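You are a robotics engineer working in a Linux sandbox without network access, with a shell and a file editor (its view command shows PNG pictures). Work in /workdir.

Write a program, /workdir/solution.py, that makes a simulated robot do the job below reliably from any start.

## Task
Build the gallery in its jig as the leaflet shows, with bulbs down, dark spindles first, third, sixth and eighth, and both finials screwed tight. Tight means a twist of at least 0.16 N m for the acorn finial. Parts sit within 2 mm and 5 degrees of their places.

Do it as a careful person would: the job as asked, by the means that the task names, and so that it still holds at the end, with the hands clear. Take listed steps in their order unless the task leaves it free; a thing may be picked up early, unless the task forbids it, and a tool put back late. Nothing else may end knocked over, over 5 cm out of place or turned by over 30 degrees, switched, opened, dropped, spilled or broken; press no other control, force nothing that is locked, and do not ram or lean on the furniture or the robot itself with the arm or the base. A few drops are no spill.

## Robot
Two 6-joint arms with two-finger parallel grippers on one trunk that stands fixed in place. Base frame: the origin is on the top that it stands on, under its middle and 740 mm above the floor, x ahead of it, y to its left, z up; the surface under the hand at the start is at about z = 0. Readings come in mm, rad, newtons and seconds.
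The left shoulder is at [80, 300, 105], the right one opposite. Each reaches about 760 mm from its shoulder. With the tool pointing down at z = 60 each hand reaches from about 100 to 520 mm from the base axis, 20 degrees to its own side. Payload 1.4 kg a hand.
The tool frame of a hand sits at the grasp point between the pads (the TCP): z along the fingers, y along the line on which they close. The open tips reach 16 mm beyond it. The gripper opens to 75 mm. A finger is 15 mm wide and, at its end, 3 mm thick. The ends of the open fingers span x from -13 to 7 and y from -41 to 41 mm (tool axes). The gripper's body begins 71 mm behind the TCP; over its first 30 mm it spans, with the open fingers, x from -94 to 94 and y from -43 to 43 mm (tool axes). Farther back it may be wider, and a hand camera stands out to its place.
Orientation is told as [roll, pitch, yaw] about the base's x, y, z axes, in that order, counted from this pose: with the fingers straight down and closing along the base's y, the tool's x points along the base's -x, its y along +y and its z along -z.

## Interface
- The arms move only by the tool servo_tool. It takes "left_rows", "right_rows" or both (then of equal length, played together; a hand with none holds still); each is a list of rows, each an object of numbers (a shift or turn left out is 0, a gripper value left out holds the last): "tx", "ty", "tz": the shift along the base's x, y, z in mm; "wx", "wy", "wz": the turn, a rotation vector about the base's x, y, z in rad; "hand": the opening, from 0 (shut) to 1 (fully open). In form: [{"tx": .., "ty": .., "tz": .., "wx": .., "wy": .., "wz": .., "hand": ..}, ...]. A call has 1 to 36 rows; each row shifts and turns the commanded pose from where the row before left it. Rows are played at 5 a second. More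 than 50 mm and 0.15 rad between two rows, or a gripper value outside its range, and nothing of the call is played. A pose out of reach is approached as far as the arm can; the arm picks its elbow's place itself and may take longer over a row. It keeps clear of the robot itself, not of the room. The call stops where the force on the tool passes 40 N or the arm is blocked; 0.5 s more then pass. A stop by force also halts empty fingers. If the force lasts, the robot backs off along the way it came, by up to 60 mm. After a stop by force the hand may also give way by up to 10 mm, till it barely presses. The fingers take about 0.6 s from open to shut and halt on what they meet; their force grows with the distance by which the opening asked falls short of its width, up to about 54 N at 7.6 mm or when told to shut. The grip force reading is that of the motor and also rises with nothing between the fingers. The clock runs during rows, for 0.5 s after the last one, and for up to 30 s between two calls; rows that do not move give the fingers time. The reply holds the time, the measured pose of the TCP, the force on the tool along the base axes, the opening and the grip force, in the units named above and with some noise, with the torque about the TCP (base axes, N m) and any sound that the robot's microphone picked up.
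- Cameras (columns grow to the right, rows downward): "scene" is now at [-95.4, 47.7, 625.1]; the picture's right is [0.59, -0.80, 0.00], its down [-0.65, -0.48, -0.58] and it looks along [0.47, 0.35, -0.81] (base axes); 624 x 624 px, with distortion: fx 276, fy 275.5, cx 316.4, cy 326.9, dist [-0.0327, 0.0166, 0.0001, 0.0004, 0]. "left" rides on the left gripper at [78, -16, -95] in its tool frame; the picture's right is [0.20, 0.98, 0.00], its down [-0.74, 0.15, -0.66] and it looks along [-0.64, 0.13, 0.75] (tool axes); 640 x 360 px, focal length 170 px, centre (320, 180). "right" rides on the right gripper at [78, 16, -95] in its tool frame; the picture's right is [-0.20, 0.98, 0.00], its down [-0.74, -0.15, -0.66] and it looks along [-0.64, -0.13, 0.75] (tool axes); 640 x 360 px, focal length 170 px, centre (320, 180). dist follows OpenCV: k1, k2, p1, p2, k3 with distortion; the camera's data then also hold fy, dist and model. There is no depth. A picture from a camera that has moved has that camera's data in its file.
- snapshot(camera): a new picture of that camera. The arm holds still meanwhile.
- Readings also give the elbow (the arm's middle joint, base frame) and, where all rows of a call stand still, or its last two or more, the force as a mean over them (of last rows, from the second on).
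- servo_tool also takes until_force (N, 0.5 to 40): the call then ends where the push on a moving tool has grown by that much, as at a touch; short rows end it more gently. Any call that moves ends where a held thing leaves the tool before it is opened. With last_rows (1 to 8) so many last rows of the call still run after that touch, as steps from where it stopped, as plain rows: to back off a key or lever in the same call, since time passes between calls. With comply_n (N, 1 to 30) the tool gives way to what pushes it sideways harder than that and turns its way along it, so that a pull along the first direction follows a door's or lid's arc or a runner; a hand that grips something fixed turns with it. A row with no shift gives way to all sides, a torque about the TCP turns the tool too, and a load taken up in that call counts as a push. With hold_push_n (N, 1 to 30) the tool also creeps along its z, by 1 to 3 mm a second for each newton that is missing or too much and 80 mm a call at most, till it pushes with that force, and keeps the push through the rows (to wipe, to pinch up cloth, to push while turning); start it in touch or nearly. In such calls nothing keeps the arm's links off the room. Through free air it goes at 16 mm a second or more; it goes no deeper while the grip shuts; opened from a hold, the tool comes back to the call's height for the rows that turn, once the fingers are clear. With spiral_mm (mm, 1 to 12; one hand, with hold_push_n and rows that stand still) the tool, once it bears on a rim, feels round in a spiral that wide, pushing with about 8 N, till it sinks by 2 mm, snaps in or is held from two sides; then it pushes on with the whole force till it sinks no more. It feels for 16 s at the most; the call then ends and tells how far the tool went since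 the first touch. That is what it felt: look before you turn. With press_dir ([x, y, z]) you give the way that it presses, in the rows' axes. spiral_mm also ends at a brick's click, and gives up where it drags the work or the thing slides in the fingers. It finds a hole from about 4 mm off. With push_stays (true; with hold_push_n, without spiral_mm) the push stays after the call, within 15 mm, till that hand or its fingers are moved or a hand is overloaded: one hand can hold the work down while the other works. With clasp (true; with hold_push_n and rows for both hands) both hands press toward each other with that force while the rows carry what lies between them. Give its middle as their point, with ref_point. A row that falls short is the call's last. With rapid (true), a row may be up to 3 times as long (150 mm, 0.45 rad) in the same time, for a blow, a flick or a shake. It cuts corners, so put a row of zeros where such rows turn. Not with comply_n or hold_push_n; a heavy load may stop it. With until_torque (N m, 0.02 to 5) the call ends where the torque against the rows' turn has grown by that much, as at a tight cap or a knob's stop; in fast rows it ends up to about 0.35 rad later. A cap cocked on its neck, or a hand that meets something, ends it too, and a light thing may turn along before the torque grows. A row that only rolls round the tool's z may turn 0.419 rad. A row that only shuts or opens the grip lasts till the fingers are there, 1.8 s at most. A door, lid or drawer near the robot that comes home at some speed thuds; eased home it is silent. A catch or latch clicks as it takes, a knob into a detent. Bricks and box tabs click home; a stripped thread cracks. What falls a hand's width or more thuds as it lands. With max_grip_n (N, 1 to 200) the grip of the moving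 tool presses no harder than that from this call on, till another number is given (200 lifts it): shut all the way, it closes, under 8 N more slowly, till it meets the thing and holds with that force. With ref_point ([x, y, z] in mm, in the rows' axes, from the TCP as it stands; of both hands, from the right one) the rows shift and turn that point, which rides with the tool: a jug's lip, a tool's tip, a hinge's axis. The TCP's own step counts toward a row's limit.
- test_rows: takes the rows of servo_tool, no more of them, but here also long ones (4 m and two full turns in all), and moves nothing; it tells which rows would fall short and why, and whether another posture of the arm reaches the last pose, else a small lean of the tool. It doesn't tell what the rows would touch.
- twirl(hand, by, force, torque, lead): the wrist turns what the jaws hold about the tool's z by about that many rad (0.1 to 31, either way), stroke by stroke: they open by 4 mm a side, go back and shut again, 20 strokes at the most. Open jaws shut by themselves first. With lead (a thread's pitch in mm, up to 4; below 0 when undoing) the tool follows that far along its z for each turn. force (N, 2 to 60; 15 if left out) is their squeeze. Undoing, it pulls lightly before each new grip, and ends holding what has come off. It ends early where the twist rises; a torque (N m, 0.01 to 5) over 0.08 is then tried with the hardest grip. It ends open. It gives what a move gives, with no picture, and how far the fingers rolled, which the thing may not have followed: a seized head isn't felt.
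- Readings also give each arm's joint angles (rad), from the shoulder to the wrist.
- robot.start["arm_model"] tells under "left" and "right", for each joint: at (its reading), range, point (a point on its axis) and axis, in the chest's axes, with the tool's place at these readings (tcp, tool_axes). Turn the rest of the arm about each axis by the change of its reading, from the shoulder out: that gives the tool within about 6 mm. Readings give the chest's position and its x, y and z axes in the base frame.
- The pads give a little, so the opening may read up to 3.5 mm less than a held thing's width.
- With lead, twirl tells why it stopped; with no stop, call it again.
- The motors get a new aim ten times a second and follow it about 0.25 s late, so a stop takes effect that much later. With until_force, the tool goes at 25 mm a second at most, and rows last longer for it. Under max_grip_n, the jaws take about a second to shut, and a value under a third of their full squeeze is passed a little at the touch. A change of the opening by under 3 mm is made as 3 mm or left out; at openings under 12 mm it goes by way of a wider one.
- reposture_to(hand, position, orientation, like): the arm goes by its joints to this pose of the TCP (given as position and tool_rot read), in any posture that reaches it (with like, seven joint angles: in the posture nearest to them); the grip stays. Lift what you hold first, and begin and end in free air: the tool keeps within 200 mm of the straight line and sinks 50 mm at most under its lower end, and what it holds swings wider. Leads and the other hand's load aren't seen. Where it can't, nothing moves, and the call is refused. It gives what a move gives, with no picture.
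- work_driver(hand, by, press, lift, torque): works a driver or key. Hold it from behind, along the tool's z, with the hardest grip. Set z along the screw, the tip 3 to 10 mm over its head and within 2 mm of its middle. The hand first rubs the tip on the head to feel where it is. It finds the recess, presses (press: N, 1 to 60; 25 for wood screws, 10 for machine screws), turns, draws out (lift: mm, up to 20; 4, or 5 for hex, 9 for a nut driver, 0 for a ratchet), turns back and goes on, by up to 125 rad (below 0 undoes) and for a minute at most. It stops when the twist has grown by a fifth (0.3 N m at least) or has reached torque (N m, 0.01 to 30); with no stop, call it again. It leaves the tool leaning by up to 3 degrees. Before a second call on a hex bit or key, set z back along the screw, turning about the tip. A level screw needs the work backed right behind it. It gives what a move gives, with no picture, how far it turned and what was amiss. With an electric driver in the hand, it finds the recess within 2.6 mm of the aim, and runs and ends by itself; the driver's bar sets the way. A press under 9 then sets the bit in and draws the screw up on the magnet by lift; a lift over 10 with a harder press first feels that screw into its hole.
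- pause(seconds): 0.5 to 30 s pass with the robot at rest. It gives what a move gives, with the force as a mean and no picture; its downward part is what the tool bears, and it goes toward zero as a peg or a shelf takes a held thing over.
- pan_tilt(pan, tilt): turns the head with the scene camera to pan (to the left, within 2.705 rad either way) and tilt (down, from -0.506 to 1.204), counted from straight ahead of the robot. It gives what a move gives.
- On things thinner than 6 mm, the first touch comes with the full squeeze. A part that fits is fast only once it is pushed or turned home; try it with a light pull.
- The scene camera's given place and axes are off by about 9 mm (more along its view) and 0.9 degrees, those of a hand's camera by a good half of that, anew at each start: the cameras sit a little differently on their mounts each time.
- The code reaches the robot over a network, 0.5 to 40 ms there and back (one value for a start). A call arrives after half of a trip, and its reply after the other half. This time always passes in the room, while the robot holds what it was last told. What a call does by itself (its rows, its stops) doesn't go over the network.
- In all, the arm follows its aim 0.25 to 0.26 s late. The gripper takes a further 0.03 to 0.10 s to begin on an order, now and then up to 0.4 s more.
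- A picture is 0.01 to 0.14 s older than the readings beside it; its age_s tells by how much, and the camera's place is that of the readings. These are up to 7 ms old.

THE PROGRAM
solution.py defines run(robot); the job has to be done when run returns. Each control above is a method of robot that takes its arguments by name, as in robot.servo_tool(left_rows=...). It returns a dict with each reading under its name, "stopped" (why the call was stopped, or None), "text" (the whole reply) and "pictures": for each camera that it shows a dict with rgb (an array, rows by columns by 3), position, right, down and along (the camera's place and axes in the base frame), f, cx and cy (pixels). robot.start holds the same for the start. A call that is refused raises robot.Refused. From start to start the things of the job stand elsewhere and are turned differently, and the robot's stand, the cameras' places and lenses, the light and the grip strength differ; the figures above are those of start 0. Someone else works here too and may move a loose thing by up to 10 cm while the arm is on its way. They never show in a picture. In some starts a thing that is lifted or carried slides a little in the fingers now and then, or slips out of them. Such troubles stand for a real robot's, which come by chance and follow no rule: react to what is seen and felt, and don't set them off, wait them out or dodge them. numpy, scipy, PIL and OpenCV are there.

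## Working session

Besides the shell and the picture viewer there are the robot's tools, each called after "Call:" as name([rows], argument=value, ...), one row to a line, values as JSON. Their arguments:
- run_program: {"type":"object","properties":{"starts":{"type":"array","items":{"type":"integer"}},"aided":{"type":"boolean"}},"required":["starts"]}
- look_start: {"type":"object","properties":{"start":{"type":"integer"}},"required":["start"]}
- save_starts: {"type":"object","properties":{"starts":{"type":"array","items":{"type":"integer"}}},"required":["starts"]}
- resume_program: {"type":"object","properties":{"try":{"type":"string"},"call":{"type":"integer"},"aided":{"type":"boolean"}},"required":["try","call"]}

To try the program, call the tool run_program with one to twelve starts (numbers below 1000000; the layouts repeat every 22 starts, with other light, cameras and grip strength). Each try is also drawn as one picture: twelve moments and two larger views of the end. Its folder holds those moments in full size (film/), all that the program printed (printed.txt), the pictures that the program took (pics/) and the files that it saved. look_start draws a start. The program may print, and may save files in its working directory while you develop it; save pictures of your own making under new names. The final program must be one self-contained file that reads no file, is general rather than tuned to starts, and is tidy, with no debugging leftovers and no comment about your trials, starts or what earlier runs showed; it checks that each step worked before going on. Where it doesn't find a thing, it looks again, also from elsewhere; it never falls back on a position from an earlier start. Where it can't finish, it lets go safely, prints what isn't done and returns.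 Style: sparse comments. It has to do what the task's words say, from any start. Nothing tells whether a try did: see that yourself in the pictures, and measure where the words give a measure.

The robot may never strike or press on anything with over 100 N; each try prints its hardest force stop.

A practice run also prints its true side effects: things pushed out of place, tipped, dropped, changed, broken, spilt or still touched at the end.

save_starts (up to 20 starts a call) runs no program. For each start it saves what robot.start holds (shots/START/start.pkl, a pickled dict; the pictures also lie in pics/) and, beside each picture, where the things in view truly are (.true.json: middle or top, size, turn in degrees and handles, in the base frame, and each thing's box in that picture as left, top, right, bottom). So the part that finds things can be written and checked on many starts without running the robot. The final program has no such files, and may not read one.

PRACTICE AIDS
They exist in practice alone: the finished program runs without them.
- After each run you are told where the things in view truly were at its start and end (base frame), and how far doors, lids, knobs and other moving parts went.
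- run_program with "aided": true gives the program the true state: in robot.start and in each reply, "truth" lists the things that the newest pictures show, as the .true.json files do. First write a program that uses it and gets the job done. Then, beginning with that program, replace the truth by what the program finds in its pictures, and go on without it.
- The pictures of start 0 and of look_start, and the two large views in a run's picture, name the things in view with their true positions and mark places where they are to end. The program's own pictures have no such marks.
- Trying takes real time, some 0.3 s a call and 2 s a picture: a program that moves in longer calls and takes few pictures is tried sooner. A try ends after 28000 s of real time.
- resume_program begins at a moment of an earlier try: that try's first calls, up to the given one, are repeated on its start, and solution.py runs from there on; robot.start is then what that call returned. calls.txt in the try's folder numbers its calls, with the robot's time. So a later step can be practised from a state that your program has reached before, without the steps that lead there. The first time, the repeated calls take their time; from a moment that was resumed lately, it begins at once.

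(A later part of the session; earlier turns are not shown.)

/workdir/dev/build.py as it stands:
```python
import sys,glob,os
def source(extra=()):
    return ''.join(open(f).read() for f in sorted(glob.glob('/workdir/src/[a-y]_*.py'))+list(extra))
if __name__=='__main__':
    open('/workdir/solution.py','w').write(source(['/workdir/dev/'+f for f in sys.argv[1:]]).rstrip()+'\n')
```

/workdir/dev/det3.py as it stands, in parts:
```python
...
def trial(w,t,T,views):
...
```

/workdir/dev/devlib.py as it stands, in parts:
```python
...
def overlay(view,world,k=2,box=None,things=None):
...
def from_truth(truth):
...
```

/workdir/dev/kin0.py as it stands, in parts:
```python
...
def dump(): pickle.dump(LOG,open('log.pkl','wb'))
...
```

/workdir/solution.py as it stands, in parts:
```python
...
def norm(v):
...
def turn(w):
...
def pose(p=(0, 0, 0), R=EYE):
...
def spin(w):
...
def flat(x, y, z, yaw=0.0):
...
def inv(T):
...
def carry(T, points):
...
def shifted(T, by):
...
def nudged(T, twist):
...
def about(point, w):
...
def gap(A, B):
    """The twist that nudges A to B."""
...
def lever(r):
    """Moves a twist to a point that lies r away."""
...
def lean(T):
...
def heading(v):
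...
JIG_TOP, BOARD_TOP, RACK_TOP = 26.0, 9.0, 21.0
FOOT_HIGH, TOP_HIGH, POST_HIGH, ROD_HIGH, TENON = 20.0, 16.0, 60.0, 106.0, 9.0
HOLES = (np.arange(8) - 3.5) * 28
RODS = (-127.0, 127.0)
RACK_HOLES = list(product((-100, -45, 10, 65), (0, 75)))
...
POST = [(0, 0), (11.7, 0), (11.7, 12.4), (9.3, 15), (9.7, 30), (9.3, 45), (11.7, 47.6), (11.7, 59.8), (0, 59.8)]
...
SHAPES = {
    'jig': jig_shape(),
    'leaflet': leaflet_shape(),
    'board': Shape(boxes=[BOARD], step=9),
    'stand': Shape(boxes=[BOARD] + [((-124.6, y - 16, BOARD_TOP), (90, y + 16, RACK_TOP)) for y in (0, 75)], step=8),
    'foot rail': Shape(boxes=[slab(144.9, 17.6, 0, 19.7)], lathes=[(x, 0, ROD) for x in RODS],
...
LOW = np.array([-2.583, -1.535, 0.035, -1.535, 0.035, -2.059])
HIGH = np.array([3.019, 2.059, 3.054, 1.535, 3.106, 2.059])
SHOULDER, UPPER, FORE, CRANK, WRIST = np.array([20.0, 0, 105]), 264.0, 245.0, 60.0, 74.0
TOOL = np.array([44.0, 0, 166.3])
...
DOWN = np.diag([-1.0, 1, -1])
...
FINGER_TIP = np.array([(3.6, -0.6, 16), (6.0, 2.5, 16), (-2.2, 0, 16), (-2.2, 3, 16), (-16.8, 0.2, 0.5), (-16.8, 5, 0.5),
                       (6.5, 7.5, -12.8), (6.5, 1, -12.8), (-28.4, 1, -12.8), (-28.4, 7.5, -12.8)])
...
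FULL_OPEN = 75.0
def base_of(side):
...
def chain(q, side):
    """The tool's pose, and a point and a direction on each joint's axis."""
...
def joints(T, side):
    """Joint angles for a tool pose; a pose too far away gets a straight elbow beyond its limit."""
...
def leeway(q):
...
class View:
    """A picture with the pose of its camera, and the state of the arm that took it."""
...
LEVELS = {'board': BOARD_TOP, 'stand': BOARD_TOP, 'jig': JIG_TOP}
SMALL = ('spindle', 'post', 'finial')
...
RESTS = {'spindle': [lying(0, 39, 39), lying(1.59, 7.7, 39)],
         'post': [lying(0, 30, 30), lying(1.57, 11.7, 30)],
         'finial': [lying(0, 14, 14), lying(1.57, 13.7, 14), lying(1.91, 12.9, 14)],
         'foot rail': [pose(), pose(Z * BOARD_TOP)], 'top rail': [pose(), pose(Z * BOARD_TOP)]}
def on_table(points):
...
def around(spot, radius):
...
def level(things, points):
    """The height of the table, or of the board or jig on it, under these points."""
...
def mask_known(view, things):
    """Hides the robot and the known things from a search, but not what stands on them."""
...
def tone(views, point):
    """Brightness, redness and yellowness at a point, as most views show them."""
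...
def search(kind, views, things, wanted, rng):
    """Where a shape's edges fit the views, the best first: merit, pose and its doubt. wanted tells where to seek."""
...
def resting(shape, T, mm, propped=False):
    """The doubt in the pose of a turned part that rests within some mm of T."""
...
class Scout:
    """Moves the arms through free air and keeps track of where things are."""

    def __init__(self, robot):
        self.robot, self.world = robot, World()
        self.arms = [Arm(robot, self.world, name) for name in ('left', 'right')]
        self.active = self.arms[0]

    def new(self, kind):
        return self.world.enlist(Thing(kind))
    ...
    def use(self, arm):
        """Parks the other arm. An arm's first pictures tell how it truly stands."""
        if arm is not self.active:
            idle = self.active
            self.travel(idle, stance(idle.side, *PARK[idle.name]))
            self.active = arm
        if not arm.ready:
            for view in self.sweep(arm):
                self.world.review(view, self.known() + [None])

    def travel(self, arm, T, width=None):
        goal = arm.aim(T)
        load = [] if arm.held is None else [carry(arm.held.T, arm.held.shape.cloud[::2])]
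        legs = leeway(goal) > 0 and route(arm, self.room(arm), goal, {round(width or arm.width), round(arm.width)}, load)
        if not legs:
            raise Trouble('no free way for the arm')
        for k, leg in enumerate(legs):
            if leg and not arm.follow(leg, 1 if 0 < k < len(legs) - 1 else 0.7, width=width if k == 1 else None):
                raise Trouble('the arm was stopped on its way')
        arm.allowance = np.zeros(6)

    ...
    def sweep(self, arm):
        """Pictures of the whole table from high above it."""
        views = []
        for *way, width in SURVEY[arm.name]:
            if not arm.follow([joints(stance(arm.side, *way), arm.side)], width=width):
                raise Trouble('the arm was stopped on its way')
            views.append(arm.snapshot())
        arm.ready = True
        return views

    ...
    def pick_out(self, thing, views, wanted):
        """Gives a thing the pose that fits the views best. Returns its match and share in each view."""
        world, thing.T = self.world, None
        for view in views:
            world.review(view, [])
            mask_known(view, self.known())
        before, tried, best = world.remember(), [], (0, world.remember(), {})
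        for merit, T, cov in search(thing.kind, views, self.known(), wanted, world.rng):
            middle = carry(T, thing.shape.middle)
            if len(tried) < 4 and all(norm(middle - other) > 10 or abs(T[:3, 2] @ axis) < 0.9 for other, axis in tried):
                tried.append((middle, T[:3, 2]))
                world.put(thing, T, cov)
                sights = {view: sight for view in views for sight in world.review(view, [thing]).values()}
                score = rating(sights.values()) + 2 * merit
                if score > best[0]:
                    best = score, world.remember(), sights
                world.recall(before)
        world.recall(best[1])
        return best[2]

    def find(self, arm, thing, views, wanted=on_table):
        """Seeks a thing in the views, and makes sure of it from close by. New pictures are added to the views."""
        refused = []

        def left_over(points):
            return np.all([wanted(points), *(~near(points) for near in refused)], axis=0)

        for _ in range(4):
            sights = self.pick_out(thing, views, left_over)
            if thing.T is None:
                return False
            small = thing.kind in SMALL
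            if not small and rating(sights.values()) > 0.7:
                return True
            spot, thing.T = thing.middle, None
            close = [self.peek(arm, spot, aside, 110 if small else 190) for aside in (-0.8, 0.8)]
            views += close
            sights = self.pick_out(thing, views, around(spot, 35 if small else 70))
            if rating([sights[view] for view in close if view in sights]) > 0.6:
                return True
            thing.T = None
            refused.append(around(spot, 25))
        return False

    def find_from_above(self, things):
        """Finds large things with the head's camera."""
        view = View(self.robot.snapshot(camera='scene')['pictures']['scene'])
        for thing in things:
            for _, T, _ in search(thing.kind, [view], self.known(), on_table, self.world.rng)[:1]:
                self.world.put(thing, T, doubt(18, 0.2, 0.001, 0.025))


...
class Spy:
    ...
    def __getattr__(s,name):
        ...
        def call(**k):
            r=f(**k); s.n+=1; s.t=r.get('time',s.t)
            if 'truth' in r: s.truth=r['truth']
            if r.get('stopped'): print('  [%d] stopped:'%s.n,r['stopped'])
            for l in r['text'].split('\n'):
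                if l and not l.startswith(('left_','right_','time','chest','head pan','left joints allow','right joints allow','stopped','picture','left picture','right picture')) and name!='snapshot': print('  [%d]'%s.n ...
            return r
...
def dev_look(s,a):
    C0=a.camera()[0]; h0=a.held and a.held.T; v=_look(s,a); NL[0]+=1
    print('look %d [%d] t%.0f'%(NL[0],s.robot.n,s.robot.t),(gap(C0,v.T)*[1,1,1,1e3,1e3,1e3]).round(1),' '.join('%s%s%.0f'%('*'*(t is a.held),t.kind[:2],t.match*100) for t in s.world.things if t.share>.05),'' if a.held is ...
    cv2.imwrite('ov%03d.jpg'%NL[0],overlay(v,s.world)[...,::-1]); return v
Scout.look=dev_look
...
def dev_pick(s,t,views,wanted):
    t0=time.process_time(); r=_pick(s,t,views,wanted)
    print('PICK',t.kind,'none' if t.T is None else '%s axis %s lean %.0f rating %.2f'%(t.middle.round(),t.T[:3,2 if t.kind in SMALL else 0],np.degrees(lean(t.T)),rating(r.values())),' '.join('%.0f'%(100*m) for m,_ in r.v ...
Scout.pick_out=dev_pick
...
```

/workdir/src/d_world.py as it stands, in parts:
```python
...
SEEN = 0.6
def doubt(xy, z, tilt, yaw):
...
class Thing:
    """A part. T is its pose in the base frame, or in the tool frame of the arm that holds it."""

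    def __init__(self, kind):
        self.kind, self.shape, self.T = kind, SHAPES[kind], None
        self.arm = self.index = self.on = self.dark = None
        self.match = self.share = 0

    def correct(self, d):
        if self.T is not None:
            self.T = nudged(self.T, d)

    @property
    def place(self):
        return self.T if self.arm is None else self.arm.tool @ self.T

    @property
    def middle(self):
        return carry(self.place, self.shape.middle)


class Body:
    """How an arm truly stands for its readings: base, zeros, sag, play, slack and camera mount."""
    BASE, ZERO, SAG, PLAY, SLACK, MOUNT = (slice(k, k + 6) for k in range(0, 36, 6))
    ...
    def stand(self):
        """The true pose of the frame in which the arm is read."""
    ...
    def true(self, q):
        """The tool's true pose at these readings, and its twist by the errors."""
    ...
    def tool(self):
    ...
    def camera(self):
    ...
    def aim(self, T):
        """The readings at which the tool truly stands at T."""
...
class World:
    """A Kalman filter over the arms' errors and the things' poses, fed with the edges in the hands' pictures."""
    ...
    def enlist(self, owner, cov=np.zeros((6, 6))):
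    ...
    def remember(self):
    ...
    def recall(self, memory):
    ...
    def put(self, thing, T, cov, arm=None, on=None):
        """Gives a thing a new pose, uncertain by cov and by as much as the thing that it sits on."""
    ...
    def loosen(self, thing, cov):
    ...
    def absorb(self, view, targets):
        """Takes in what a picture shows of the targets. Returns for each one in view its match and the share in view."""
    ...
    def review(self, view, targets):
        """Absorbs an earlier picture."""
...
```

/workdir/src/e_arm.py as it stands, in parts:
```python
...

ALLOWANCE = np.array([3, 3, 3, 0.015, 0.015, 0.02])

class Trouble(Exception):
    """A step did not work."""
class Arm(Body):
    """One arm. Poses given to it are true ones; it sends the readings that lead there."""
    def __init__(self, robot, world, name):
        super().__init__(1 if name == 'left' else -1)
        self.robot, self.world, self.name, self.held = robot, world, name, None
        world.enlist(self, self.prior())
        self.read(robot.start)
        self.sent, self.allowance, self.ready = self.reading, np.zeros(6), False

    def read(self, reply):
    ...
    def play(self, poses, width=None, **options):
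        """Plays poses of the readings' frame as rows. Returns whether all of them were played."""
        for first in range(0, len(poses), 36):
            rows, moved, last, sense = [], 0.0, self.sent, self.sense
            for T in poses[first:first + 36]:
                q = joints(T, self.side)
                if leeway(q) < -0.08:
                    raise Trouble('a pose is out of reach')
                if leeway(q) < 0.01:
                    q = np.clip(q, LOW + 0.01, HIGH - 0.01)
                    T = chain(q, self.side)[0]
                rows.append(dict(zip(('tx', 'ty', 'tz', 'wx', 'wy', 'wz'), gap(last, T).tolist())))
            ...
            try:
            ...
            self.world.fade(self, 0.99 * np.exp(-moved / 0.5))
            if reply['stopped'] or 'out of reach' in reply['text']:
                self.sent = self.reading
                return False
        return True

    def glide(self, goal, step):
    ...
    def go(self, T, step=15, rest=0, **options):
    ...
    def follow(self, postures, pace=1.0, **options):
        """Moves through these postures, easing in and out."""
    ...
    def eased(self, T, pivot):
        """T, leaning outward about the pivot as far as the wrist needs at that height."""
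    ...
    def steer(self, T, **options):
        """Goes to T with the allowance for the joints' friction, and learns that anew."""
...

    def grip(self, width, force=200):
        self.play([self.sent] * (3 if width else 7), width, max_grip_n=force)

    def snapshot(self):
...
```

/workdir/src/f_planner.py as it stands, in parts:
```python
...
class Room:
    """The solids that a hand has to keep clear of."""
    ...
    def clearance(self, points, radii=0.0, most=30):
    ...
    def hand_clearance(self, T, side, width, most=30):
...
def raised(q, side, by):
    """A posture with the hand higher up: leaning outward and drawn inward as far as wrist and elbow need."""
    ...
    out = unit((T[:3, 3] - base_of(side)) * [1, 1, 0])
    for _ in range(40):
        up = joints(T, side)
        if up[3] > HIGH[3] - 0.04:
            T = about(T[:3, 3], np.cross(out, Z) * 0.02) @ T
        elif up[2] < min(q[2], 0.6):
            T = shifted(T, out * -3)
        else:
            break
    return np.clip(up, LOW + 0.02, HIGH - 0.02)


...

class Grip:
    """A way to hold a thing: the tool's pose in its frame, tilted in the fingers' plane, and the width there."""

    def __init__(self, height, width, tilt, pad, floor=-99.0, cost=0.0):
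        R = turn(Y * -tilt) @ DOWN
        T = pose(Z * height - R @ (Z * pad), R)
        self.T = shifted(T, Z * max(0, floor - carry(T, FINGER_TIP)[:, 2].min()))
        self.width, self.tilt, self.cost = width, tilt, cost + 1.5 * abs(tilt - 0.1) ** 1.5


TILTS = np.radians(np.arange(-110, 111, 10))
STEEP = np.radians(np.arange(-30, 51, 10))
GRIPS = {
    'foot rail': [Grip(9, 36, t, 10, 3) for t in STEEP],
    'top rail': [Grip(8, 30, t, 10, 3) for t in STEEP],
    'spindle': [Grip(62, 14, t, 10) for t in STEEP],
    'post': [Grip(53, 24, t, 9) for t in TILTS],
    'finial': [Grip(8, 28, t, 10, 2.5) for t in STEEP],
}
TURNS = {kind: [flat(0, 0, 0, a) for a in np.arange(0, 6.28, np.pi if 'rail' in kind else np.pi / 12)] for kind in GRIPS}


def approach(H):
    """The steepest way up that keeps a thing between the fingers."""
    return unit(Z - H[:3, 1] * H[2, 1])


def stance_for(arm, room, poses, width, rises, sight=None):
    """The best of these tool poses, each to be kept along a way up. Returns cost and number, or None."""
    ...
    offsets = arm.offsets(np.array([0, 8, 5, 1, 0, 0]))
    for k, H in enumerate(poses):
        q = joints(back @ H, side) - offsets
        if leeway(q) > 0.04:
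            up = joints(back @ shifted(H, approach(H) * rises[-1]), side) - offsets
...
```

```bash
cd /workdir; for s in 44 45 46 51; do echo == $s; cut -c1-200 runs/024_start$s/log.txt; done; cat dev/mock.py dev/mont.py
```

```text
== 44
PICK leaflet [494. 329. 133.] axis [ 0. -1. -0.] lean 0 rating 0.83 75 100 100 90 59 95 100 100 5.8s
FOUND leaflet True
PICK foot rail [230. 549.  62.] axis [-1. -0. -0.] lean 0 rating 0.94 99 96 91 89 93 98 95 6.5s
FOUND foot rail True
PICK top rail [296. 617.  17.] axis [-0.99 -0.13 -0.  ] lean 0 rating 0.81 77 64 79 80 84 89 95 6.0s
FOUND top rail True
PICK board [230. 643.   5.] axis [1. 0. 0.] lean 0 rating 0.87 92 100 94 95 93 96 89 76 6.2s
FOUND board True
PICK finial [421. 749.  18.] axis [ 0.23 -0.86  0.45] lean 63 rating 0.91 94 94 80 100 100 91 4.0s
look 1 [26] t65 [ 0.  -0.1  1.1 -0.4 -3.1 -4.2] le65 fo86 to85 bo100 
look 2 [28] t68 [ 0.2  0.1  1.6  4.1 -5.8 -1.8] to100 bo65 
PICK finial [424. 755.  14.] axis [ 0.93 -0.36 -0.02] lean 91 rating 0.91 99 93 94 100 80 90 86 97 4.0s
FOUND finial True
PICK finial [348. 768.  25.] axis [-0.  0.  1.] lean 0 rating 0.94 100 100 100 92 83 100 92 100 5.0s
look 3 [30] t80 [-0.4 -0.4 -0.1 -1.9  1.8  1.3] le46 fo95 to86 bo100 fi75 
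look 4 [32] t84 [-0.7  0.9 -1.1 -1.1  3.   0.9] to97 bo51 fi100 
PICK finial [348. 768.  25.] axis [-0.  0.  1.] lean 0 rating 0.95 100 100 100 92 83 100 92 100 100 100 4.8s
FOUND finial True
PICK post [181. 733.  39.] axis [ 0. -0.  1.] lean 0 rating 0.83 91 81 79 85 7.0s
look 5 [34] t99 [ 0.2 -0.  -0.2 -1.8  2.5 -0.8] ji60 le70 fo96 to92 bo97 fi100 
look 6 [36] t103 [-0.5  0.4 -0.1  0.6 -0.2 -2.7] fo90 to89 bo97 fi83 
PICK post [181. 734.  39.] axis [-0. -0.  1.] lean 0 rating 0.85 89 82 80 85 93 87 4.6s
FOUND post True
PICK post [125. 780.  39.] axis [ 0. -0.  1.] lean 0 rating 0.92 93 97 95 93 81 89 91 99 7.1s
look 7 [38] t118 [-0.5 -0.7  0.5 -1.9  2.7  0.1] fo92 to86 bo84 fi82 fi95 po85 
look 8 [40] t122 [-0.7  0.2  0.1 -1.6 -1.1  0.3] bo96 po80 
PICK post [125. 780.  39.] axis [ 0. -0.  1.] lean 0 rating 0.92 95 97 94 93 83 85 91 96 95 93 5.7s
FOUND post True
CHECKPOINT found call 40 t 122.1
== 45
PICK leaflet [590. 327. 133.] axis [-0. -1. -0.] lean 0 rating 0.94 100 100 100 100 83 100 100 100 5.6s
FOUND leaflet True
PICK foot rail [328. 548.  62.] axis [-1.  0. -0.] lean 0 rating 0.93 95 96 97 88 88 96 97 6.9s
FOUND foot rail True
PICK top rail [288. 626.  17.] axis [-1.   -0.07  0.  ] lean 0 rating 0.86 84 68 97 85 90 95 97 87 6.3s
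FOUND top rail True
PICK board [329. 643.   4.] axis [ 1. -0.  0.] lean 0 rating 0.89 93 90 99 93 88 91 72 100 6.1s
FOUND board True
PICK finial [375. 681.  25.] axis [-0.  0.  1.] lean 0 rating 0.96 100 92 100 100 89 100 100 4.1s
look 1 [26] t66 [ 0.6  0.1 -0.2 -1.1 -0.9 -1.3] ji80 le93 fo96 to77 bo86 
look 2 [28] t69 [-1.8  1.5  0.4  1.1 -1.1  0.5] fo88 to83 bo54 
PICK finial [375. 681.  25.] axis [-0.  0.  1.] lean 0 rating 0.96 100 92 100 100 86 100 100 100 100 4.0s
FOUND finial True
PICK finial [478. 764.  25.] axis [-0.  0.  1.] lean 0 rating 0.93 93 100 100 92 83 90 100 96 4.9s
look 3 [30] t82 [ 1.  -0.3 -0.3 -4.9 -3.7 -3.4] le65 fo94 to83 bo95 fi70 
look 4 [33] t87 [-0.1  0.6  0.9  0.8 -1.7  0.8] to55 bo57 fi97 
PICK finial [477. 765.  25.] axis [-0. -0.  1.] lean 0 rating 0.92 93 100 100 92 83 90 100 96 91 84 4.8s
FOUND finial True
PICK post [273. 748.  39.] axis [-0. -0.  1.] lean 0 rating 0.91 99 95 92 82 100 95 6.7s
look 5 [36] t104 [-0.1 -0.2 -0.2 -0.6 -0.4  1.8] ji70 le74 fo91 to91 bo95 fi100 fi97 
look 6 [38] t108 [-0.6  0.6 -0.3  0.1  0.  -1.5] to78 bo96 fi95 
PICK post [273. 748.  39.] axis [-0. -0.  1.] lean 0 rating 0.89 99 95 92 81 100 97 86 82 5.6s
FOUND post True
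PICK post [341. 820.  11.] axis [ 0.02 -1.   -0.01] lean 91 rating 0.76 85 78 64 76 72 73 79 79 76 75 85 7.0s
look 7 [40] t124 [ 0.4 -0.3 -0.7 -3.   0.5  0.1] le44 fo92 to83 bo96 fi91 fi96 po73 
look 8 [43] t129 [-0.3  0.2 -0.2 -3.2 -1.   1. ] bo71 fi80 po83 
PICK post [341. 820.  11.] axis [-0.02  1.    0.01] lean 89 rating 0.75 85 78 64 59 73 75 82 78 76 76 86 77 75 8.6s
FOUND post True
CHECKPOINT found call 43 t 129.3
== 46
PICK leaflet [643.  77. 133.] axis [ 0. -1.  0.] lean 0 rating 0.80 70 97 85 93 84 38 5.4s
FOUND leaflet True
PICK foot rail [380. 298.  62.] axis [-1.    0.01  0.  ] lean 0 rating 0.93 97 93 95 83 97 99 6.4s
FOUND foot rail True
PICK top rail [380. 374.  17.] axis [-1.    0.01 -0.  ] lean 0 rating 0.87 82 71 96 96 93 86 5.8s
FOUND top rail True
PICK board [379. 393.   5.] axis [ 1.   -0.01 -0.  ] lean 0 rating 0.95 98 91 97 100 100 100 98 100 6.7s
FOUND board True
PICK finial [535. 427.  25.] axis [-0.  0.  1.] lean 0 rating 0.97 100 100 100 100 100 4.1s
look 1 [26] t66 [-0.3 -2.2  1.7  3.1  2.3 -0.7] ji73 st97 le77 fo91 to81 bo96 
look 2 [28] t70 [-0.3  0.8 -0.1  2.6  2.3  1.9] to96 bo94 
PICK finial [536. 428.  25.] axis [-0.    0.01  1.  ] lean 0 rating 0.97 100 100 100 100 100 94 100 3.3s
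FOUND finial True
PICK finial [580. 515.  12.] axis [ 0.85 -0.39 -0.34] lean 110 rating 0.91 97 95 100 96 93 76 90 87 5.0s
look 3 [30] t81 [-0.2 -0.7  0.4  1.6  2.6 -1. ] ji79 le69 fo83 to76 bo95 fi88 
look 4 [32] t85 [-0.4  0.9 -0.1  1.9  2.7  3.2] bo100 fi69 
PICK finial [580. 516.  12.] axis [ 0.85 -0.4  -0.34] lean 110 rating 0.90 97 95 90 96 93 76 91 89 82 94 4.8s
FOUND finial True
PICK post [171. 456.  30.] axis [ 0. -0.  1.] lean 0 rating 0.79 93 85 64 7.8s
look 5 [34] t101 [-0.2  0.6  0.2  0.3  5.5 -2.1] ji77 le88 fo95 to72 bo90 fi100 fi96 
look 6 [36] t105 [-0.4 -0.3  0.   1.1  2.7  2.5] bo100 
PICK post [171. 456.  30.] axis [0. 0. 1.] lean 0 rating 0.78 93 85 67 71 84 3.4s
FOUND post True
PICK post [306. 575.  12.] axis [-0.15  0.99  0.01] lean 90 rating 0.75 82 81 66 76 76 65 83 77 64 88 9.2s
look 7 [38] t121 [-0.2 -0.6  0.4  0.7  4.5 -0.8] ji62 le76 fo90 to83 bo100 fi96 
look 8 [40] t124 [-0.6 -0.1  0.2  1.5  2.1 -0.2] bo100 po63 
PICK post [306. 575.  12.] axis [-0.15  0.99  0.01] lean 90 rating 0.75 82 81 64 76 76 64 83 77 63 87 72 77 7.7s
FOUND post True
CHECKPOINT found call 40 t 124.5
== 51
PICK leaflet [469. 364. 133.] axis [ 0.01 -1.   -0.  ] lean 0 rating 0.82 91 100 94 82 67 87 80 86 90 5.9s
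FOUND leaflet True
PICK foot rail [214. 555.  62.] axis [-1.   -0.01 -0.  ] lean 0 rating 0.93 93 94 90 87 95 98 94 6.5s
FOUND foot rail True
PICK top rail [213. 630.  17.] axis [1.   0.01 0.  ] lean 0 rating 0.83 85 70 89 92 80 99 75 87 6.1s
FOUND top rail True
PICK board [214. 650.   4.] axis [-1.   -0.01  0.  ] lean 0 rating 0.91 100 79 100 100 98 94 68 97 6.3s
FOUND board True
PICK finial [409. 733.  12.] axis [ 0.18 -0.92  0.34] lean 70 rating 0.87 0 94 96 97 100 100 84 100 4.3s
look 1 [26] t66 [ 0.5 -1.   2.2  4.2 -3.3  0.9] le64 fo80 to59 bo100 
look 2 [28] t69 [-0.2  0.2 -0.5 -0.5 -0.7  0.8] to91 bo80 
PICK finial [408. 733.  12.] axis [ 0.93 -0.15 -0.34] lean 110 rating 0.90 90 94 97 92 91 85 95 100 78 91 4.2s
FOUND finial True
PICK finial [302. 824.  12.] axis [ 0.06  0.9  -0.42] lean 115 rating 0.82 78 92 77 95 86 58 97 88 85 4.8s
look 3 [30] t80 [ 0.6 -0.5 -0.1 -0.3  0.2  1.1] le57 to76 bo91 fi77 
look 4 [32] t84 [-0.3  0.1 -0.7 -0.4 -1.   1.4] to89 bo44 fi98 
PICK finial [303. 825.  12.] axis [ 0.06  0.92 -0.4 ] lean 113 rating 0.78 88 88 72 86 86 62 97 93 85 34 94 5.0s
PICK finial [230. 788.  25.] axis [0.01 0.   1.  ] lean 0 rating 0.51 83 55 58 60 58 33 52 37 4.1s
look 5 [34] t97 [ 0.7 -0.5  0.1 -0.9  4.8  2.7] le55 fo97 to69 bo90 fi77 
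look 6 [36] t101 [-0.5  0.7  0.3  4.7 -0.8  1.3] to51 bo77 
PICK finial [230. 788.  52.] axis [ 0.01  0.02 -1.  ] lean 178 rating 0.74 80 72 80 73 65 79 65 83 78 4.8s
FOUND finial True
PICK post [ 77. 836.  11.] axis [-0.17  0.99  0.01] lean 89 rating 0.72 73 68 54 74 80 81 72 80 7.3s
look 7 [38] t116 [-1.9 -1.2 -0.5 -4.5  2.5  4.2] to82 bo73 fi93 fi71 
look 8 [40] t120 [-0.1  0.3  0.7  6.6 -0.6  1.3] bo95 
PICK post [ 77. 836.  11.] axis [-0.17  0.99  0.01] lean 89 rating 0.71 74 63 55 74 79 81 74 80 55 84 6.5s
FOUND post True
PICK post [ 600. -299.   12.] axis [-0.02  1.    0.  ] lean 90 rating 0.68 77 65 67 7.0s
import sys,json,glob; sys.path.insert(0,'/workdir/dev')
def layout(st):
    T={}
    for k in (st%22,st%22+22):
      for f in glob.glob(f'/workdir/shots/{k}/pics/*.true.json'):
        J=json.load(open(f))
        for t in (J if isinstance(J,list) else J['things']):
            if 'yaw' in t: T[(t['name'],round(t['centre'][0]/30),round(t['centre'][1]/30))]=t
    return list(T.values())
class Mock:
    class Refused(Exception): pass
    def __init__(s,st):
        d=pickle.load(open(f'/workdir/shots/{st}/start.pkl','rb')); s.truth=layout(st); s.t=0; s.w={'left':75.,'right':75.}; s.T={}; s.stop=0
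        for h in s.w:
            r,p,y=d[h+'_tool_rot']; s.T[h]=pose(d[h+'_position'],turn(Z*y)@turn(Y*p)@turn(X*r)@DOWN)
        s.start=s.reply(); s.start['pictures']=d['pictures']
    def reply(s):
        from scipy.spatial.transform import Rotation as Ro
        r=dict(stopped=None,text='',time=s.t,truth=s.truth)
        for h in s.w:
            r.update({h+'_position':s.T[h][:3,3].tolist(),h+'_tool_rot':Ro.from_matrix(s.T[h][:3,:3]@DOWN).as_euler('xyz').tolist(),h+'_grip_width':s.w[h],h+'_ft_force':[0,0,0],h+'_wrist_torque':[0,0,0],h+'_grasp_force':0})
        return r
    def servo_tool(s,left_rows=None,right_rows=None,**k):
        for h,rows in(('left',left_rows),('right',right_rows)):
            for r in rows or []:
                d=np.array([r.get(x,0) for x in('tx','ty','tz','wx','wy','wz')]); assert norm(d[:3])<=50 and (norm(d[3:])<=.15 or k.get('rapid') or norm(unit(d[3:])-s.T[h][:3,2]*np.sign(d[3:]@s.T[h][:3,2]))<1e-3),d
                s.T[h]=nudged(s.T[h],d); s.t+=.2; q=joints(s.T[h],1 if h=='left' else -1)
                if leeway(q)<-.02: print('MOCK out of reach',h,q)
                if 'hand' in r: s.w[h]=r['hand']*75 if r['hand']>0 else s.stop
        s.t+=.5; return s.reply()
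    def snapshot(s,camera): return dict(text='',pictures=s.start['pictures'])
def mockify():
    def look(s,a,fingers=False):
        NL[0]+=1
        for t in s.world.things: t.match=1
    Hands.look=look; take=Hands.take
    def tk(s,arm,thing,grip,*a,**k): s.robot._r.stop=grip.width-1; return take(s,arm,thing,grip,*a,**k)
    Hands.take=tk
if __name__=='__main__':
    import os; os.makedirs('/tmp/mock',exist_ok=True); os.chdir('/tmp/mock')
    exec(open('/workdir/solution.py').read()); mockify()
    for st in sys.argv[1:]:
        print('=====',st); m=Mock(int(st)); run(m); print('time',m.t,'looks',NL[0])
import sys
from PIL import Image, ImageDraw
def mont(files,out,cols=2,scale=1.0,rot=True,crop=None):
    ims=[]
    for f in files:
        im=Image.open(f).convert('RGB')
        if crop: im=im.crop(crop)
        if rot and 'scene' not in f: im=im.rotate(180)
        im=im.resize((int(im.width*scale),int(im.height*scale)),Image.BICUBIC)
        ImageDraw.Draw(im).text((3,3),f.split('/')[-1],fill=(255,0,255))
        ims.append(im)
    w=max(i.width for i in ims);h=max(i.height for i in ims)
    W=Image.new('RGB',(w*cols,h*((len(ims)+cols-1)//cols)))
    for i,im in enumerate(ims): W.paste(im,((i%cols)*w,(i//cols)*h))
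    W.save(out)
if __name__=='__main__':
    import argparse
    p=argparse.ArgumentParser(); p.add_argument('files',nargs='+'); p.add_argument('-o',default='/tmp/m.png'); p.add_argument('-c',type=int,default=2); p.add_argument('-s',type=float,default=1); p.add_argument('-n',action='store_true'); p.add_argument('--crop',default=None)
    a=p.parse_args(); mont(a.files,a.o,a.c,a.s,not a.n,tuple(map(int,a.crop.split(','))) if a.crop else None)
```

```bash
cd /workdir; ls runs/024_start51 runs/024_start51/pics | head -60; python dev/mont.py runs/024_start51/ov003.jpg runs/024_start51/ov004.jpg runs/024_start51/ov005.jpg runs/024_start51/ov006.jpg -n -s 0.75 -o /tmp/m.png
```

```text
runs/024_start51:
calls.txt
film
film.png
log.txt
ov001.jpg
ov002.jpg
ov003.jpg
ov004.jpg
ov005.jpg
ov006.jpg
ov007.jpg
ov008.jpg
pics
printed.txt
solution.py

runs/024_start51/pics:
000_left.json
000_left.png
000_right.json
000_right.png
000_scene.json
000_scene.png
006_left.json
006_left.png
008_left.json
008_left.png
011_left.json
011_left.png
013_left.json
013_left.png
016_left.json
016_left.png
018_left.json
018_left.png
021_left.json
021_left.png
023_left.json
023_left.png
025_left.json
025_left.png
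028_left.json
028_left.png
029_scene.json
029_scene.png
032_left.json
032_left.png
034_left.json
034_left.png
037_left.json
037_left.png
039_left.json
039_left.png
042_left.json
042_left.png
044_left.json
044_left.png
047_left.json
047_left.png
```

View /tmp/m.png

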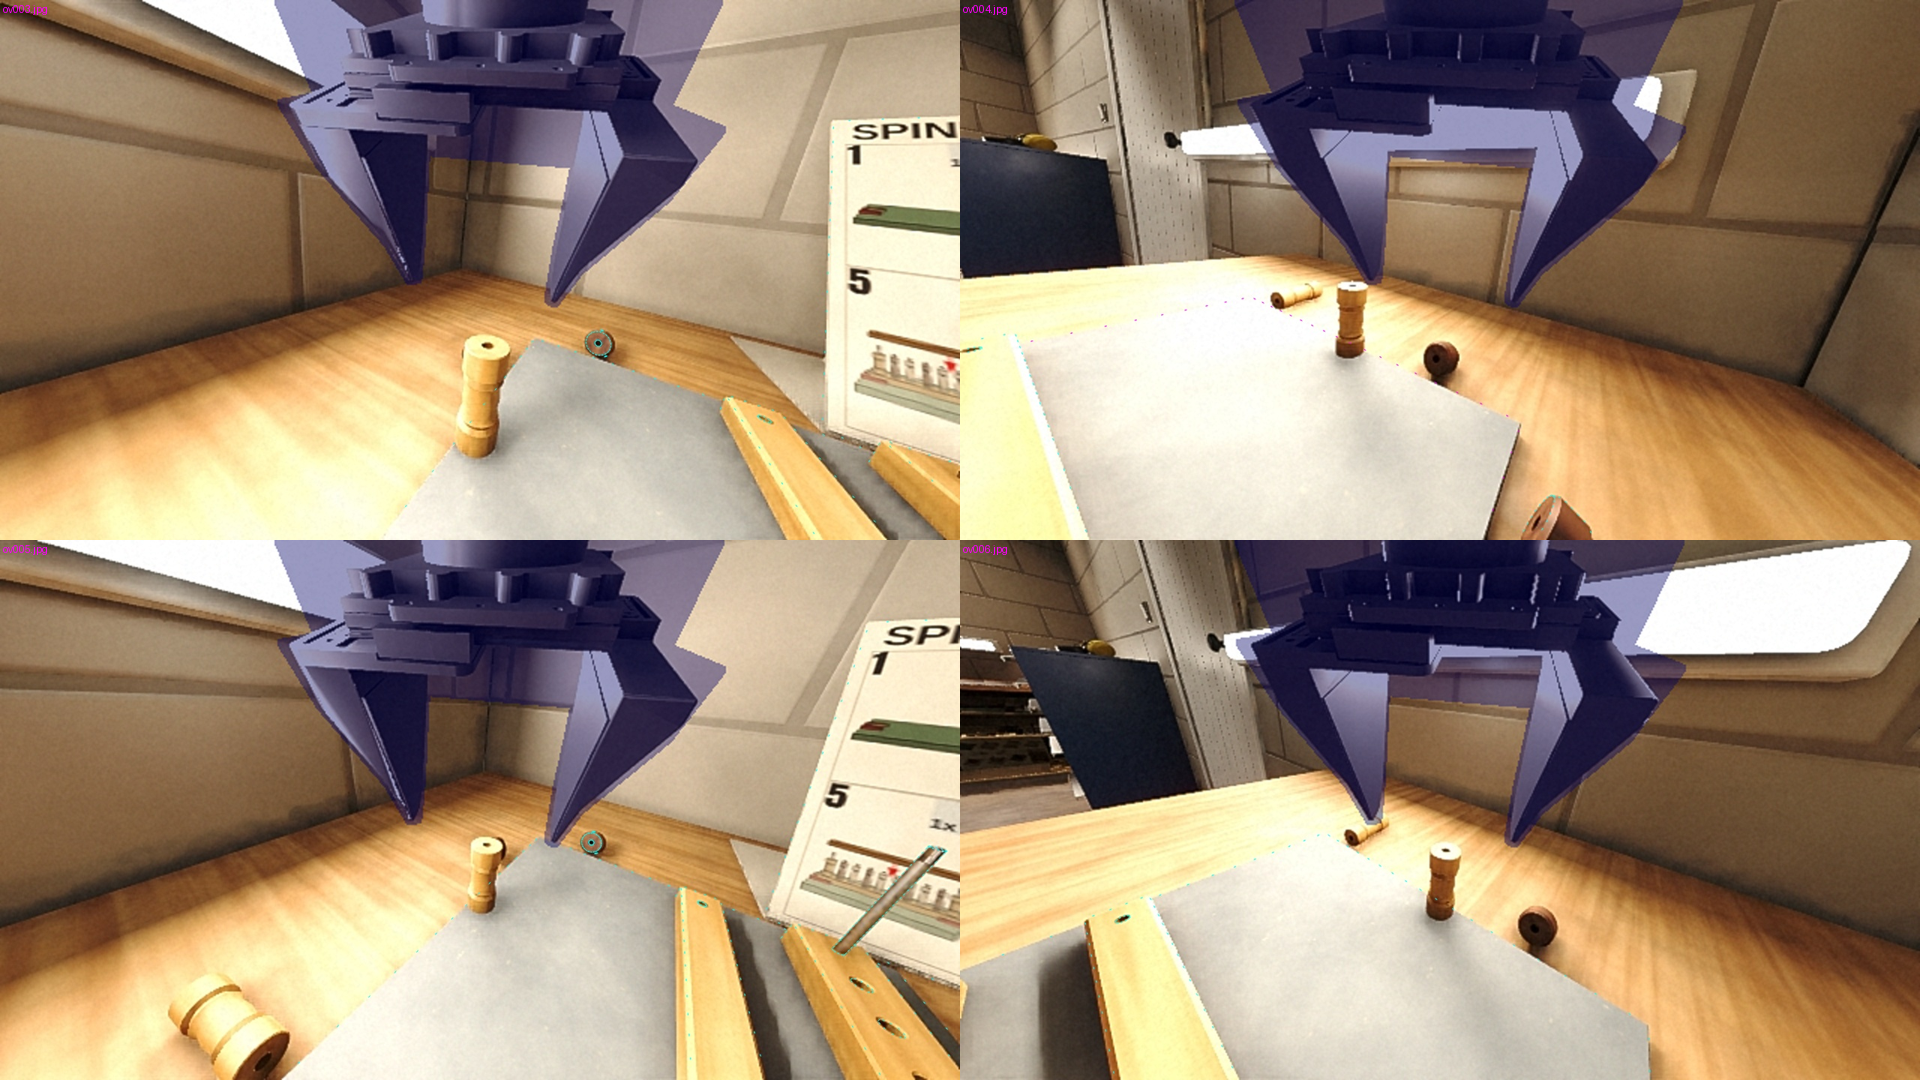

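```bash
cd /workdir; python - <<'E'
import re
p='src/f_planner.py'; s=open(p).read()
s=s.replace('''    for _ in range(40):
        up = joints(T, side)
        if up[3] > HIGH[3] - 0.04:
            T = about(T[:3, 3], np.cross(out, Z) * 0.02) @ T
        elif up[2] < min(q[2], 0.6):
            T = shifted(T, out * -3)
        else:
            break
    return np.clip(up, LOW + 0.02, HIGH - 0.02)
''','''    for _ in range(70):
        up = joints(T, side)
        if up[2] < min(q[2], 0.6):
            T = shifted(T, out * -3)
        elif up[3] > HIGH[3] - 0.04:
            T = about(T[:3, 3], np.cross(out, Z) * 0.02) @ T
        else:
            return np.clip(up, LOW + 0.02, HIGH - 0.02)
    return q
''')
a=s.index('class Grip:'); b=s.index('def approach(H)')
s=s[:a]+'''class Grip:
    """A way to hold a thing: the tool's pose in its frame, tilted in the fingers' plane, and the width there."""

    def __init__(self, height, width, tilt, pad, floor=-99.0, along=0.0, cost=0.0):
        R = turn(Y * -tilt) @ DOWN
        T = pose((along, 0, height) - R @ (Z * pad), R)
        self.T = shifted(T, Z * max(0, floor - carry(T, FINGER_TIP)[:, 2].min()))
        self.width, self.tilt, self.cost = width, tilt, cost + 1.5 * min(abs(tilt - 0.1), 1.2) ** 1.5


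STEEP, SLANTED = np.radians(np.arange(-30, 51, 10)), np.radians(np.arange(-160, 161, 10))
GRIPS = {
    'foot rail': [Grip(9, 36, t, 10, 3, x, abs(x) / 15) for t in STEEP for x in (0, -50, 50)],
    'top rail': [Grip(8, 30, t, 10, 3, x, abs(x) / 15) for t in STEEP for x in (0, -50, 50, -90, 90)],
    'spindle': [Grip(62, 14, t, 10) for t in STEEP] + [Grip(62, 14, t, 13, cost=2) for t in SLANTED],
    'post': [Grip(53, 24, t, pad, cost=(pad - 9) / 2) for t in SLANTED[5:-5] for pad in (9, 12)],
    'finial': [Grip(8, 28, t, 10, 2.5) for t in STEEP] + [Grip(8, 28, t, pad, cost=pad / 2 - 4) for t in SLANTED for pad in (10, 13)],
}
WIDE, AJAR = 13, 7

# The moves of a thing onto itself. A post may also be turned upside down.
TURNS = {kind: np.array([flat(0, 0, 0, a) for a in np.arange(0, 6.28, np.pi if 'rail' in kind else np.pi / 12)]) for kind in GRIPS}
SYMMETRIES = {**TURNS, 'post': np.vstack([TURNS['post'], pose(Z * POST[-1][1], DOWN) @ TURNS['post']])}


'''+s[b:]
s=s.replace('''    for k, H in enumerate(poses):
        q = joints(back @ H, side) - offsets
''','''    reach = norm(poses[:, :3, 3] - poses[:, :3, :3] @ TOOL - base_of(side) - SHOULDER * Z)
    for k in np.nonzero((poses[:, 2, 2] < -0.2) & (np.abs(poses[:, 2, 1]) < 0.6) & (reach < 620))[0]:
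        H = poses[k]
        q = joints(back @ H, side) - offsets
''')
open(p,'w').write(s)

p='src/d_world.py'; s=open(p).read()
s=s.replace('''        self.arm = self.index = self.on = self.dark = None
        self.match = self.share = 0
''','''        self.arm = self.index = self.on = self.last_seen = None
        self.match = self.share = self.sunk = 0
''')
s=s.replace('''    @property
    def middle(self):
        return carry(self.place, self.shape.middle)
''','''    @property
    def middle(self):
        return carry(self.place, self.shape.middle)

    @property
    def base(self):
        return self if self.on is None else self.on.base

    def lose(self):
        self.last_seen, self.T, self.arm, self.on, self.sunk = self.middle, None, None, None, 0
''')
open(p,'w').write(s)

p='src/e_arm.py'; s=open(p).read()
s=s.replace("ALLOWANCE = np.array([3, 3, 3, 0.015, 0.015, 0.02])","ALLOWANCE = np.array([4, 4, 4, 0.02, 0.02, 0.025])")
s=s.replace("self.robot, self.world, self.name, self.held = robot, world, name, None","self.robot, self.world, self.name, self.held, self.hold = robot, world, name, None, None")
s=s.replace('''            if reply['stopped'] or 'out of reach' in reply['text']:
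                self.sent = self.reading
                return False
        return True
''','''            stopped = reply['stopped'] or 'out of reach' in reply['text']
            if stopped:
                self.sent = self.reading
            if self.held is not None and self.width < 4:
                thing, self.held = self.held, None
                thing.lose()
                raise Trouble(f'the {thing.kind} has slipped out of the fingers')
            if stopped:
                return False
        return True
''')
s=s.replace('''    def grip(self, width, force=200):
        self.play([self.sent] * (3 if width else 7), width, max_grip_n=force)
''','''    def grip(self, width):
        self.play([self.sent] * (3 if width else 5), width)

    def relax(self):
        """In free air: takes up an offset between the poses sent and those reached."""
        self.allowance = np.zeros(6)
        if (np.abs(gap(self.sent, self.reading)) > ALLOWANCE).any():
            self.sent = self.reading
''')
open(p,'w').write(s)
E
cat > src/h_scout.py <<'E'
# ---------------------------------------------------------------- looking about

# Bearing from straight ahead to the arm's own side, radius, height, tilt, roll, sway and opening.
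SURVEY = {'left': [(0, 280, 210, 0.35, 0, 0, 75), (-0.9, 300, 210, 0.35, -0.7, 0, 30), (-0.7, 300, 210, 0.35, 1.2, -0.3, 75),
                   (-0.1, 320, 210, 0.4, -1.3, 0.3, 50), (0.2, 230, 290, 0.8, -0.3, 0, 75), (0.6, 300, 210, 0.35, -1.2, 0, 50),
                   (0.7, 380, 200, 0.42, 0.4, 0, 30), (0.9, 200, 200, 0.3, 0, 0, 75), (1.3, 380, 200, 0.42, 0.2, 0, 75),
                   (1.7, 330, 210, 0.35, -1.1, 0.3, 50)],
          'right': [(0, 280, 210, 0.35, 0, 0, 75), (-0.9, 300, 210, 0.35, -0.7, 0, 30), (-0.7, 300, 210, 0.35, 1.2, -0.3, 75),
                    (-0.4, 230, 290, 0.8, -0.3, 0, 75), (-0.1, 320, 210, 0.4, -1.3, 0.3, 50)]}
PARK = {'left': (1.0, 220, 220, 0.45, 0, 0), 'right': (0, 200, 220, 0.45, 0, 0)}
GONE = 0.45


def stance(side, bearing, radius, z, tilt, roll, sway):
    R = turn(Z * bearing * side)
    return pose(base_of(side) + R @ X * radius + Z * z, R @ turn(Y * -tilt) @ turn(X * sway * side) @ turn(Z * roll * side) @ DOWN)


def rating(sights):
    """The mean match over some sights."""
    match, share = np.array([*sights, (0, 0.05)]).T
    return match @ share / share.sum()


class Scout:
    """Moves the arms through free air and keeps track of where things are."""

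    def __init__(self, robot):
        self.robot, self.world = robot, World()
        self.arms = [Arm(robot, self.world, name) for name in ('left', 'right')]
        self.active = self.arms[0]

    def new(self, kind):
        return self.world.enlist(Thing(kind))

    def known(self, *but):
        return [t for t in self.world.things if t.arm is None and t not in but]

    def room(self, arm, *but, more=()):
        return Room([*self.known(*but), *more], [other for other in self.arms if other not in (arm, self.active)])

    def park(self, arm):
        self.travel(arm, stance(arm.side, *PARK[arm.name]))

    def use(self, arm):
        """Parks the other arm. An arm's first pictures tell how it truly stands."""
        if arm is not self.active:
            self.park(self.active)
            self.active = arm
        if not arm.ready:
            sights = [sight for view in self.sweep(arm) for sight in self.world.review(view, self.known() + [None]).values()]
            arm.ready = rating(sights) > SEEN

    def try_travel(self, arm, T, width=None):
        """Returns whether there was a free way to T."""
        goal, width = arm.aim(T), width if arm.held is None else None
        load = [] if arm.held is None else [carry(arm.held.T, arm.held.shape.cloud[::2])]
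        legs = leeway(goal) > 0 and route(arm, self.room(arm), goal, {round(width or arm.width), round(arm.width)}, load)
        for k, leg in enumerate(legs or []):
            if leg and not arm.follow(leg, 1 if 0 < k < len(legs) - 1 else 0.7, width=width if k == 1 else None):
                raise Trouble('the arm was stopped on its way')
        if legs:
            arm.relax()
        return bool(legs)

    def travel(self, arm, T, width=None):
        if not self.try_travel(arm, T, width):
            raise Trouble('there is no free way for the arm')

    def study(self, view):
        seen = self.world.absorb(view, self.world.things)
        for thing in self.world.things:
            thing.match, thing.share = seen.get(thing, (0, 0))
        return view

    def look(self, arm):
        return self.study(arm.snapshot())

    def sweep(self, arm):
        """Pictures of the whole table from high above it."""
        return [arm.snapshot() for *way, width in SURVEY[arm.name] if self.try_travel(arm, stance(arm.side, *way), width)]

    def peek(self, arm, spot, asides, distance=110):
        """Pictures of a spot from close by, each from as far to that side as the arm can go."""
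        out, views = heading(spot - base_of(arm.side)), []
        for aside in asides:
            room = self.room(arm)
            for more, share, tilt in product((0, 50, 100), (1, 0.6, 0.3, 0), np.arange(0.25, 1.05, 0.1)):
                R = turn(Z * (out + aside * share)) @ turn(Y * -tilt) @ DOWN
                H = pose(spot - R[:, 2] * (more + max(distance, (110 - spot[2]) / np.cos(tilt))), R)
                if leeway(arm.aim(H)) > 0.06 and room.hand_clearance(H, arm.side, FULL_OPEN) > 20 and self.try_travel(arm, H, FULL_OPEN):
                    views.append(self.look(arm))
                    break
        return views

    def pick_out(self, thing, views, wanted):
        """Gives a thing the pose that fits the views best. Returns its match and share in each view."""
        world, thing.T = self.world, None
        for view in views:
            world.review(view, [])
            mask_known(view, self.known())
        before, tried, best = world.remember(), [], (0, world.remember(), {})
        for merit, T, cov in search(thing.kind, views, self.known(), wanted, world.rng):
            middle = carry(T, thing.shape.middle)
            if len(tried) < 4 and all(norm(middle - other) > 10 or abs(T[:3, 2] @ axis) < 0.9 for other, axis in tried):
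                tried.append((middle, T[:3, 2]))
                world.put(thing, T, cov)
                sights = {view: sight for view in views for sight in world.review(view, [thing]).values()}
                score = rating(sights.values()) + 2 * merit
                if score > best[0] and abs(thing.middle[2] - middle[2]) < 6:
                    best = score, world.remember(), sights
                world.recall(before)
        world.recall(best[1])
        return best[2]

    def find(self, arm, thing, views, wanted=on_table):
        """Seeks a thing in the views, and makes sure of it from close by. New pictures are added to the views."""
        refused, small = [], thing.kind in SMALL

        def left_over(points):
            return np.all([wanted(points), *(~near(points) for near in refused)], axis=0)

        for _ in range(4 if views else 0):
            sights = self.pick_out(thing, views, left_over)
            if thing.T is None or not small and rating(sights.values()) > 0.7:
                break
            spot, thing.T = thing.middle, None
            close = self.peek(arm, spot, (-0.8, 0, 0.8), 110 if small else 190)
            views += close
            sights = self.pick_out(thing, views, around(spot, 35 if small else 70))
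            if rating(sorted(sights[view] for view in close if view in sights)[-2:]) > SEEN:
                break
            thing.T = None
            refused.append(around(spot, 25))
        return thing.T is not None

    def find_from_above(self, things):
        """Finds large things with the head's camera."""
        view = View(self.robot.snapshot(camera='scene')['pictures']['scene'])
        for thing in things:
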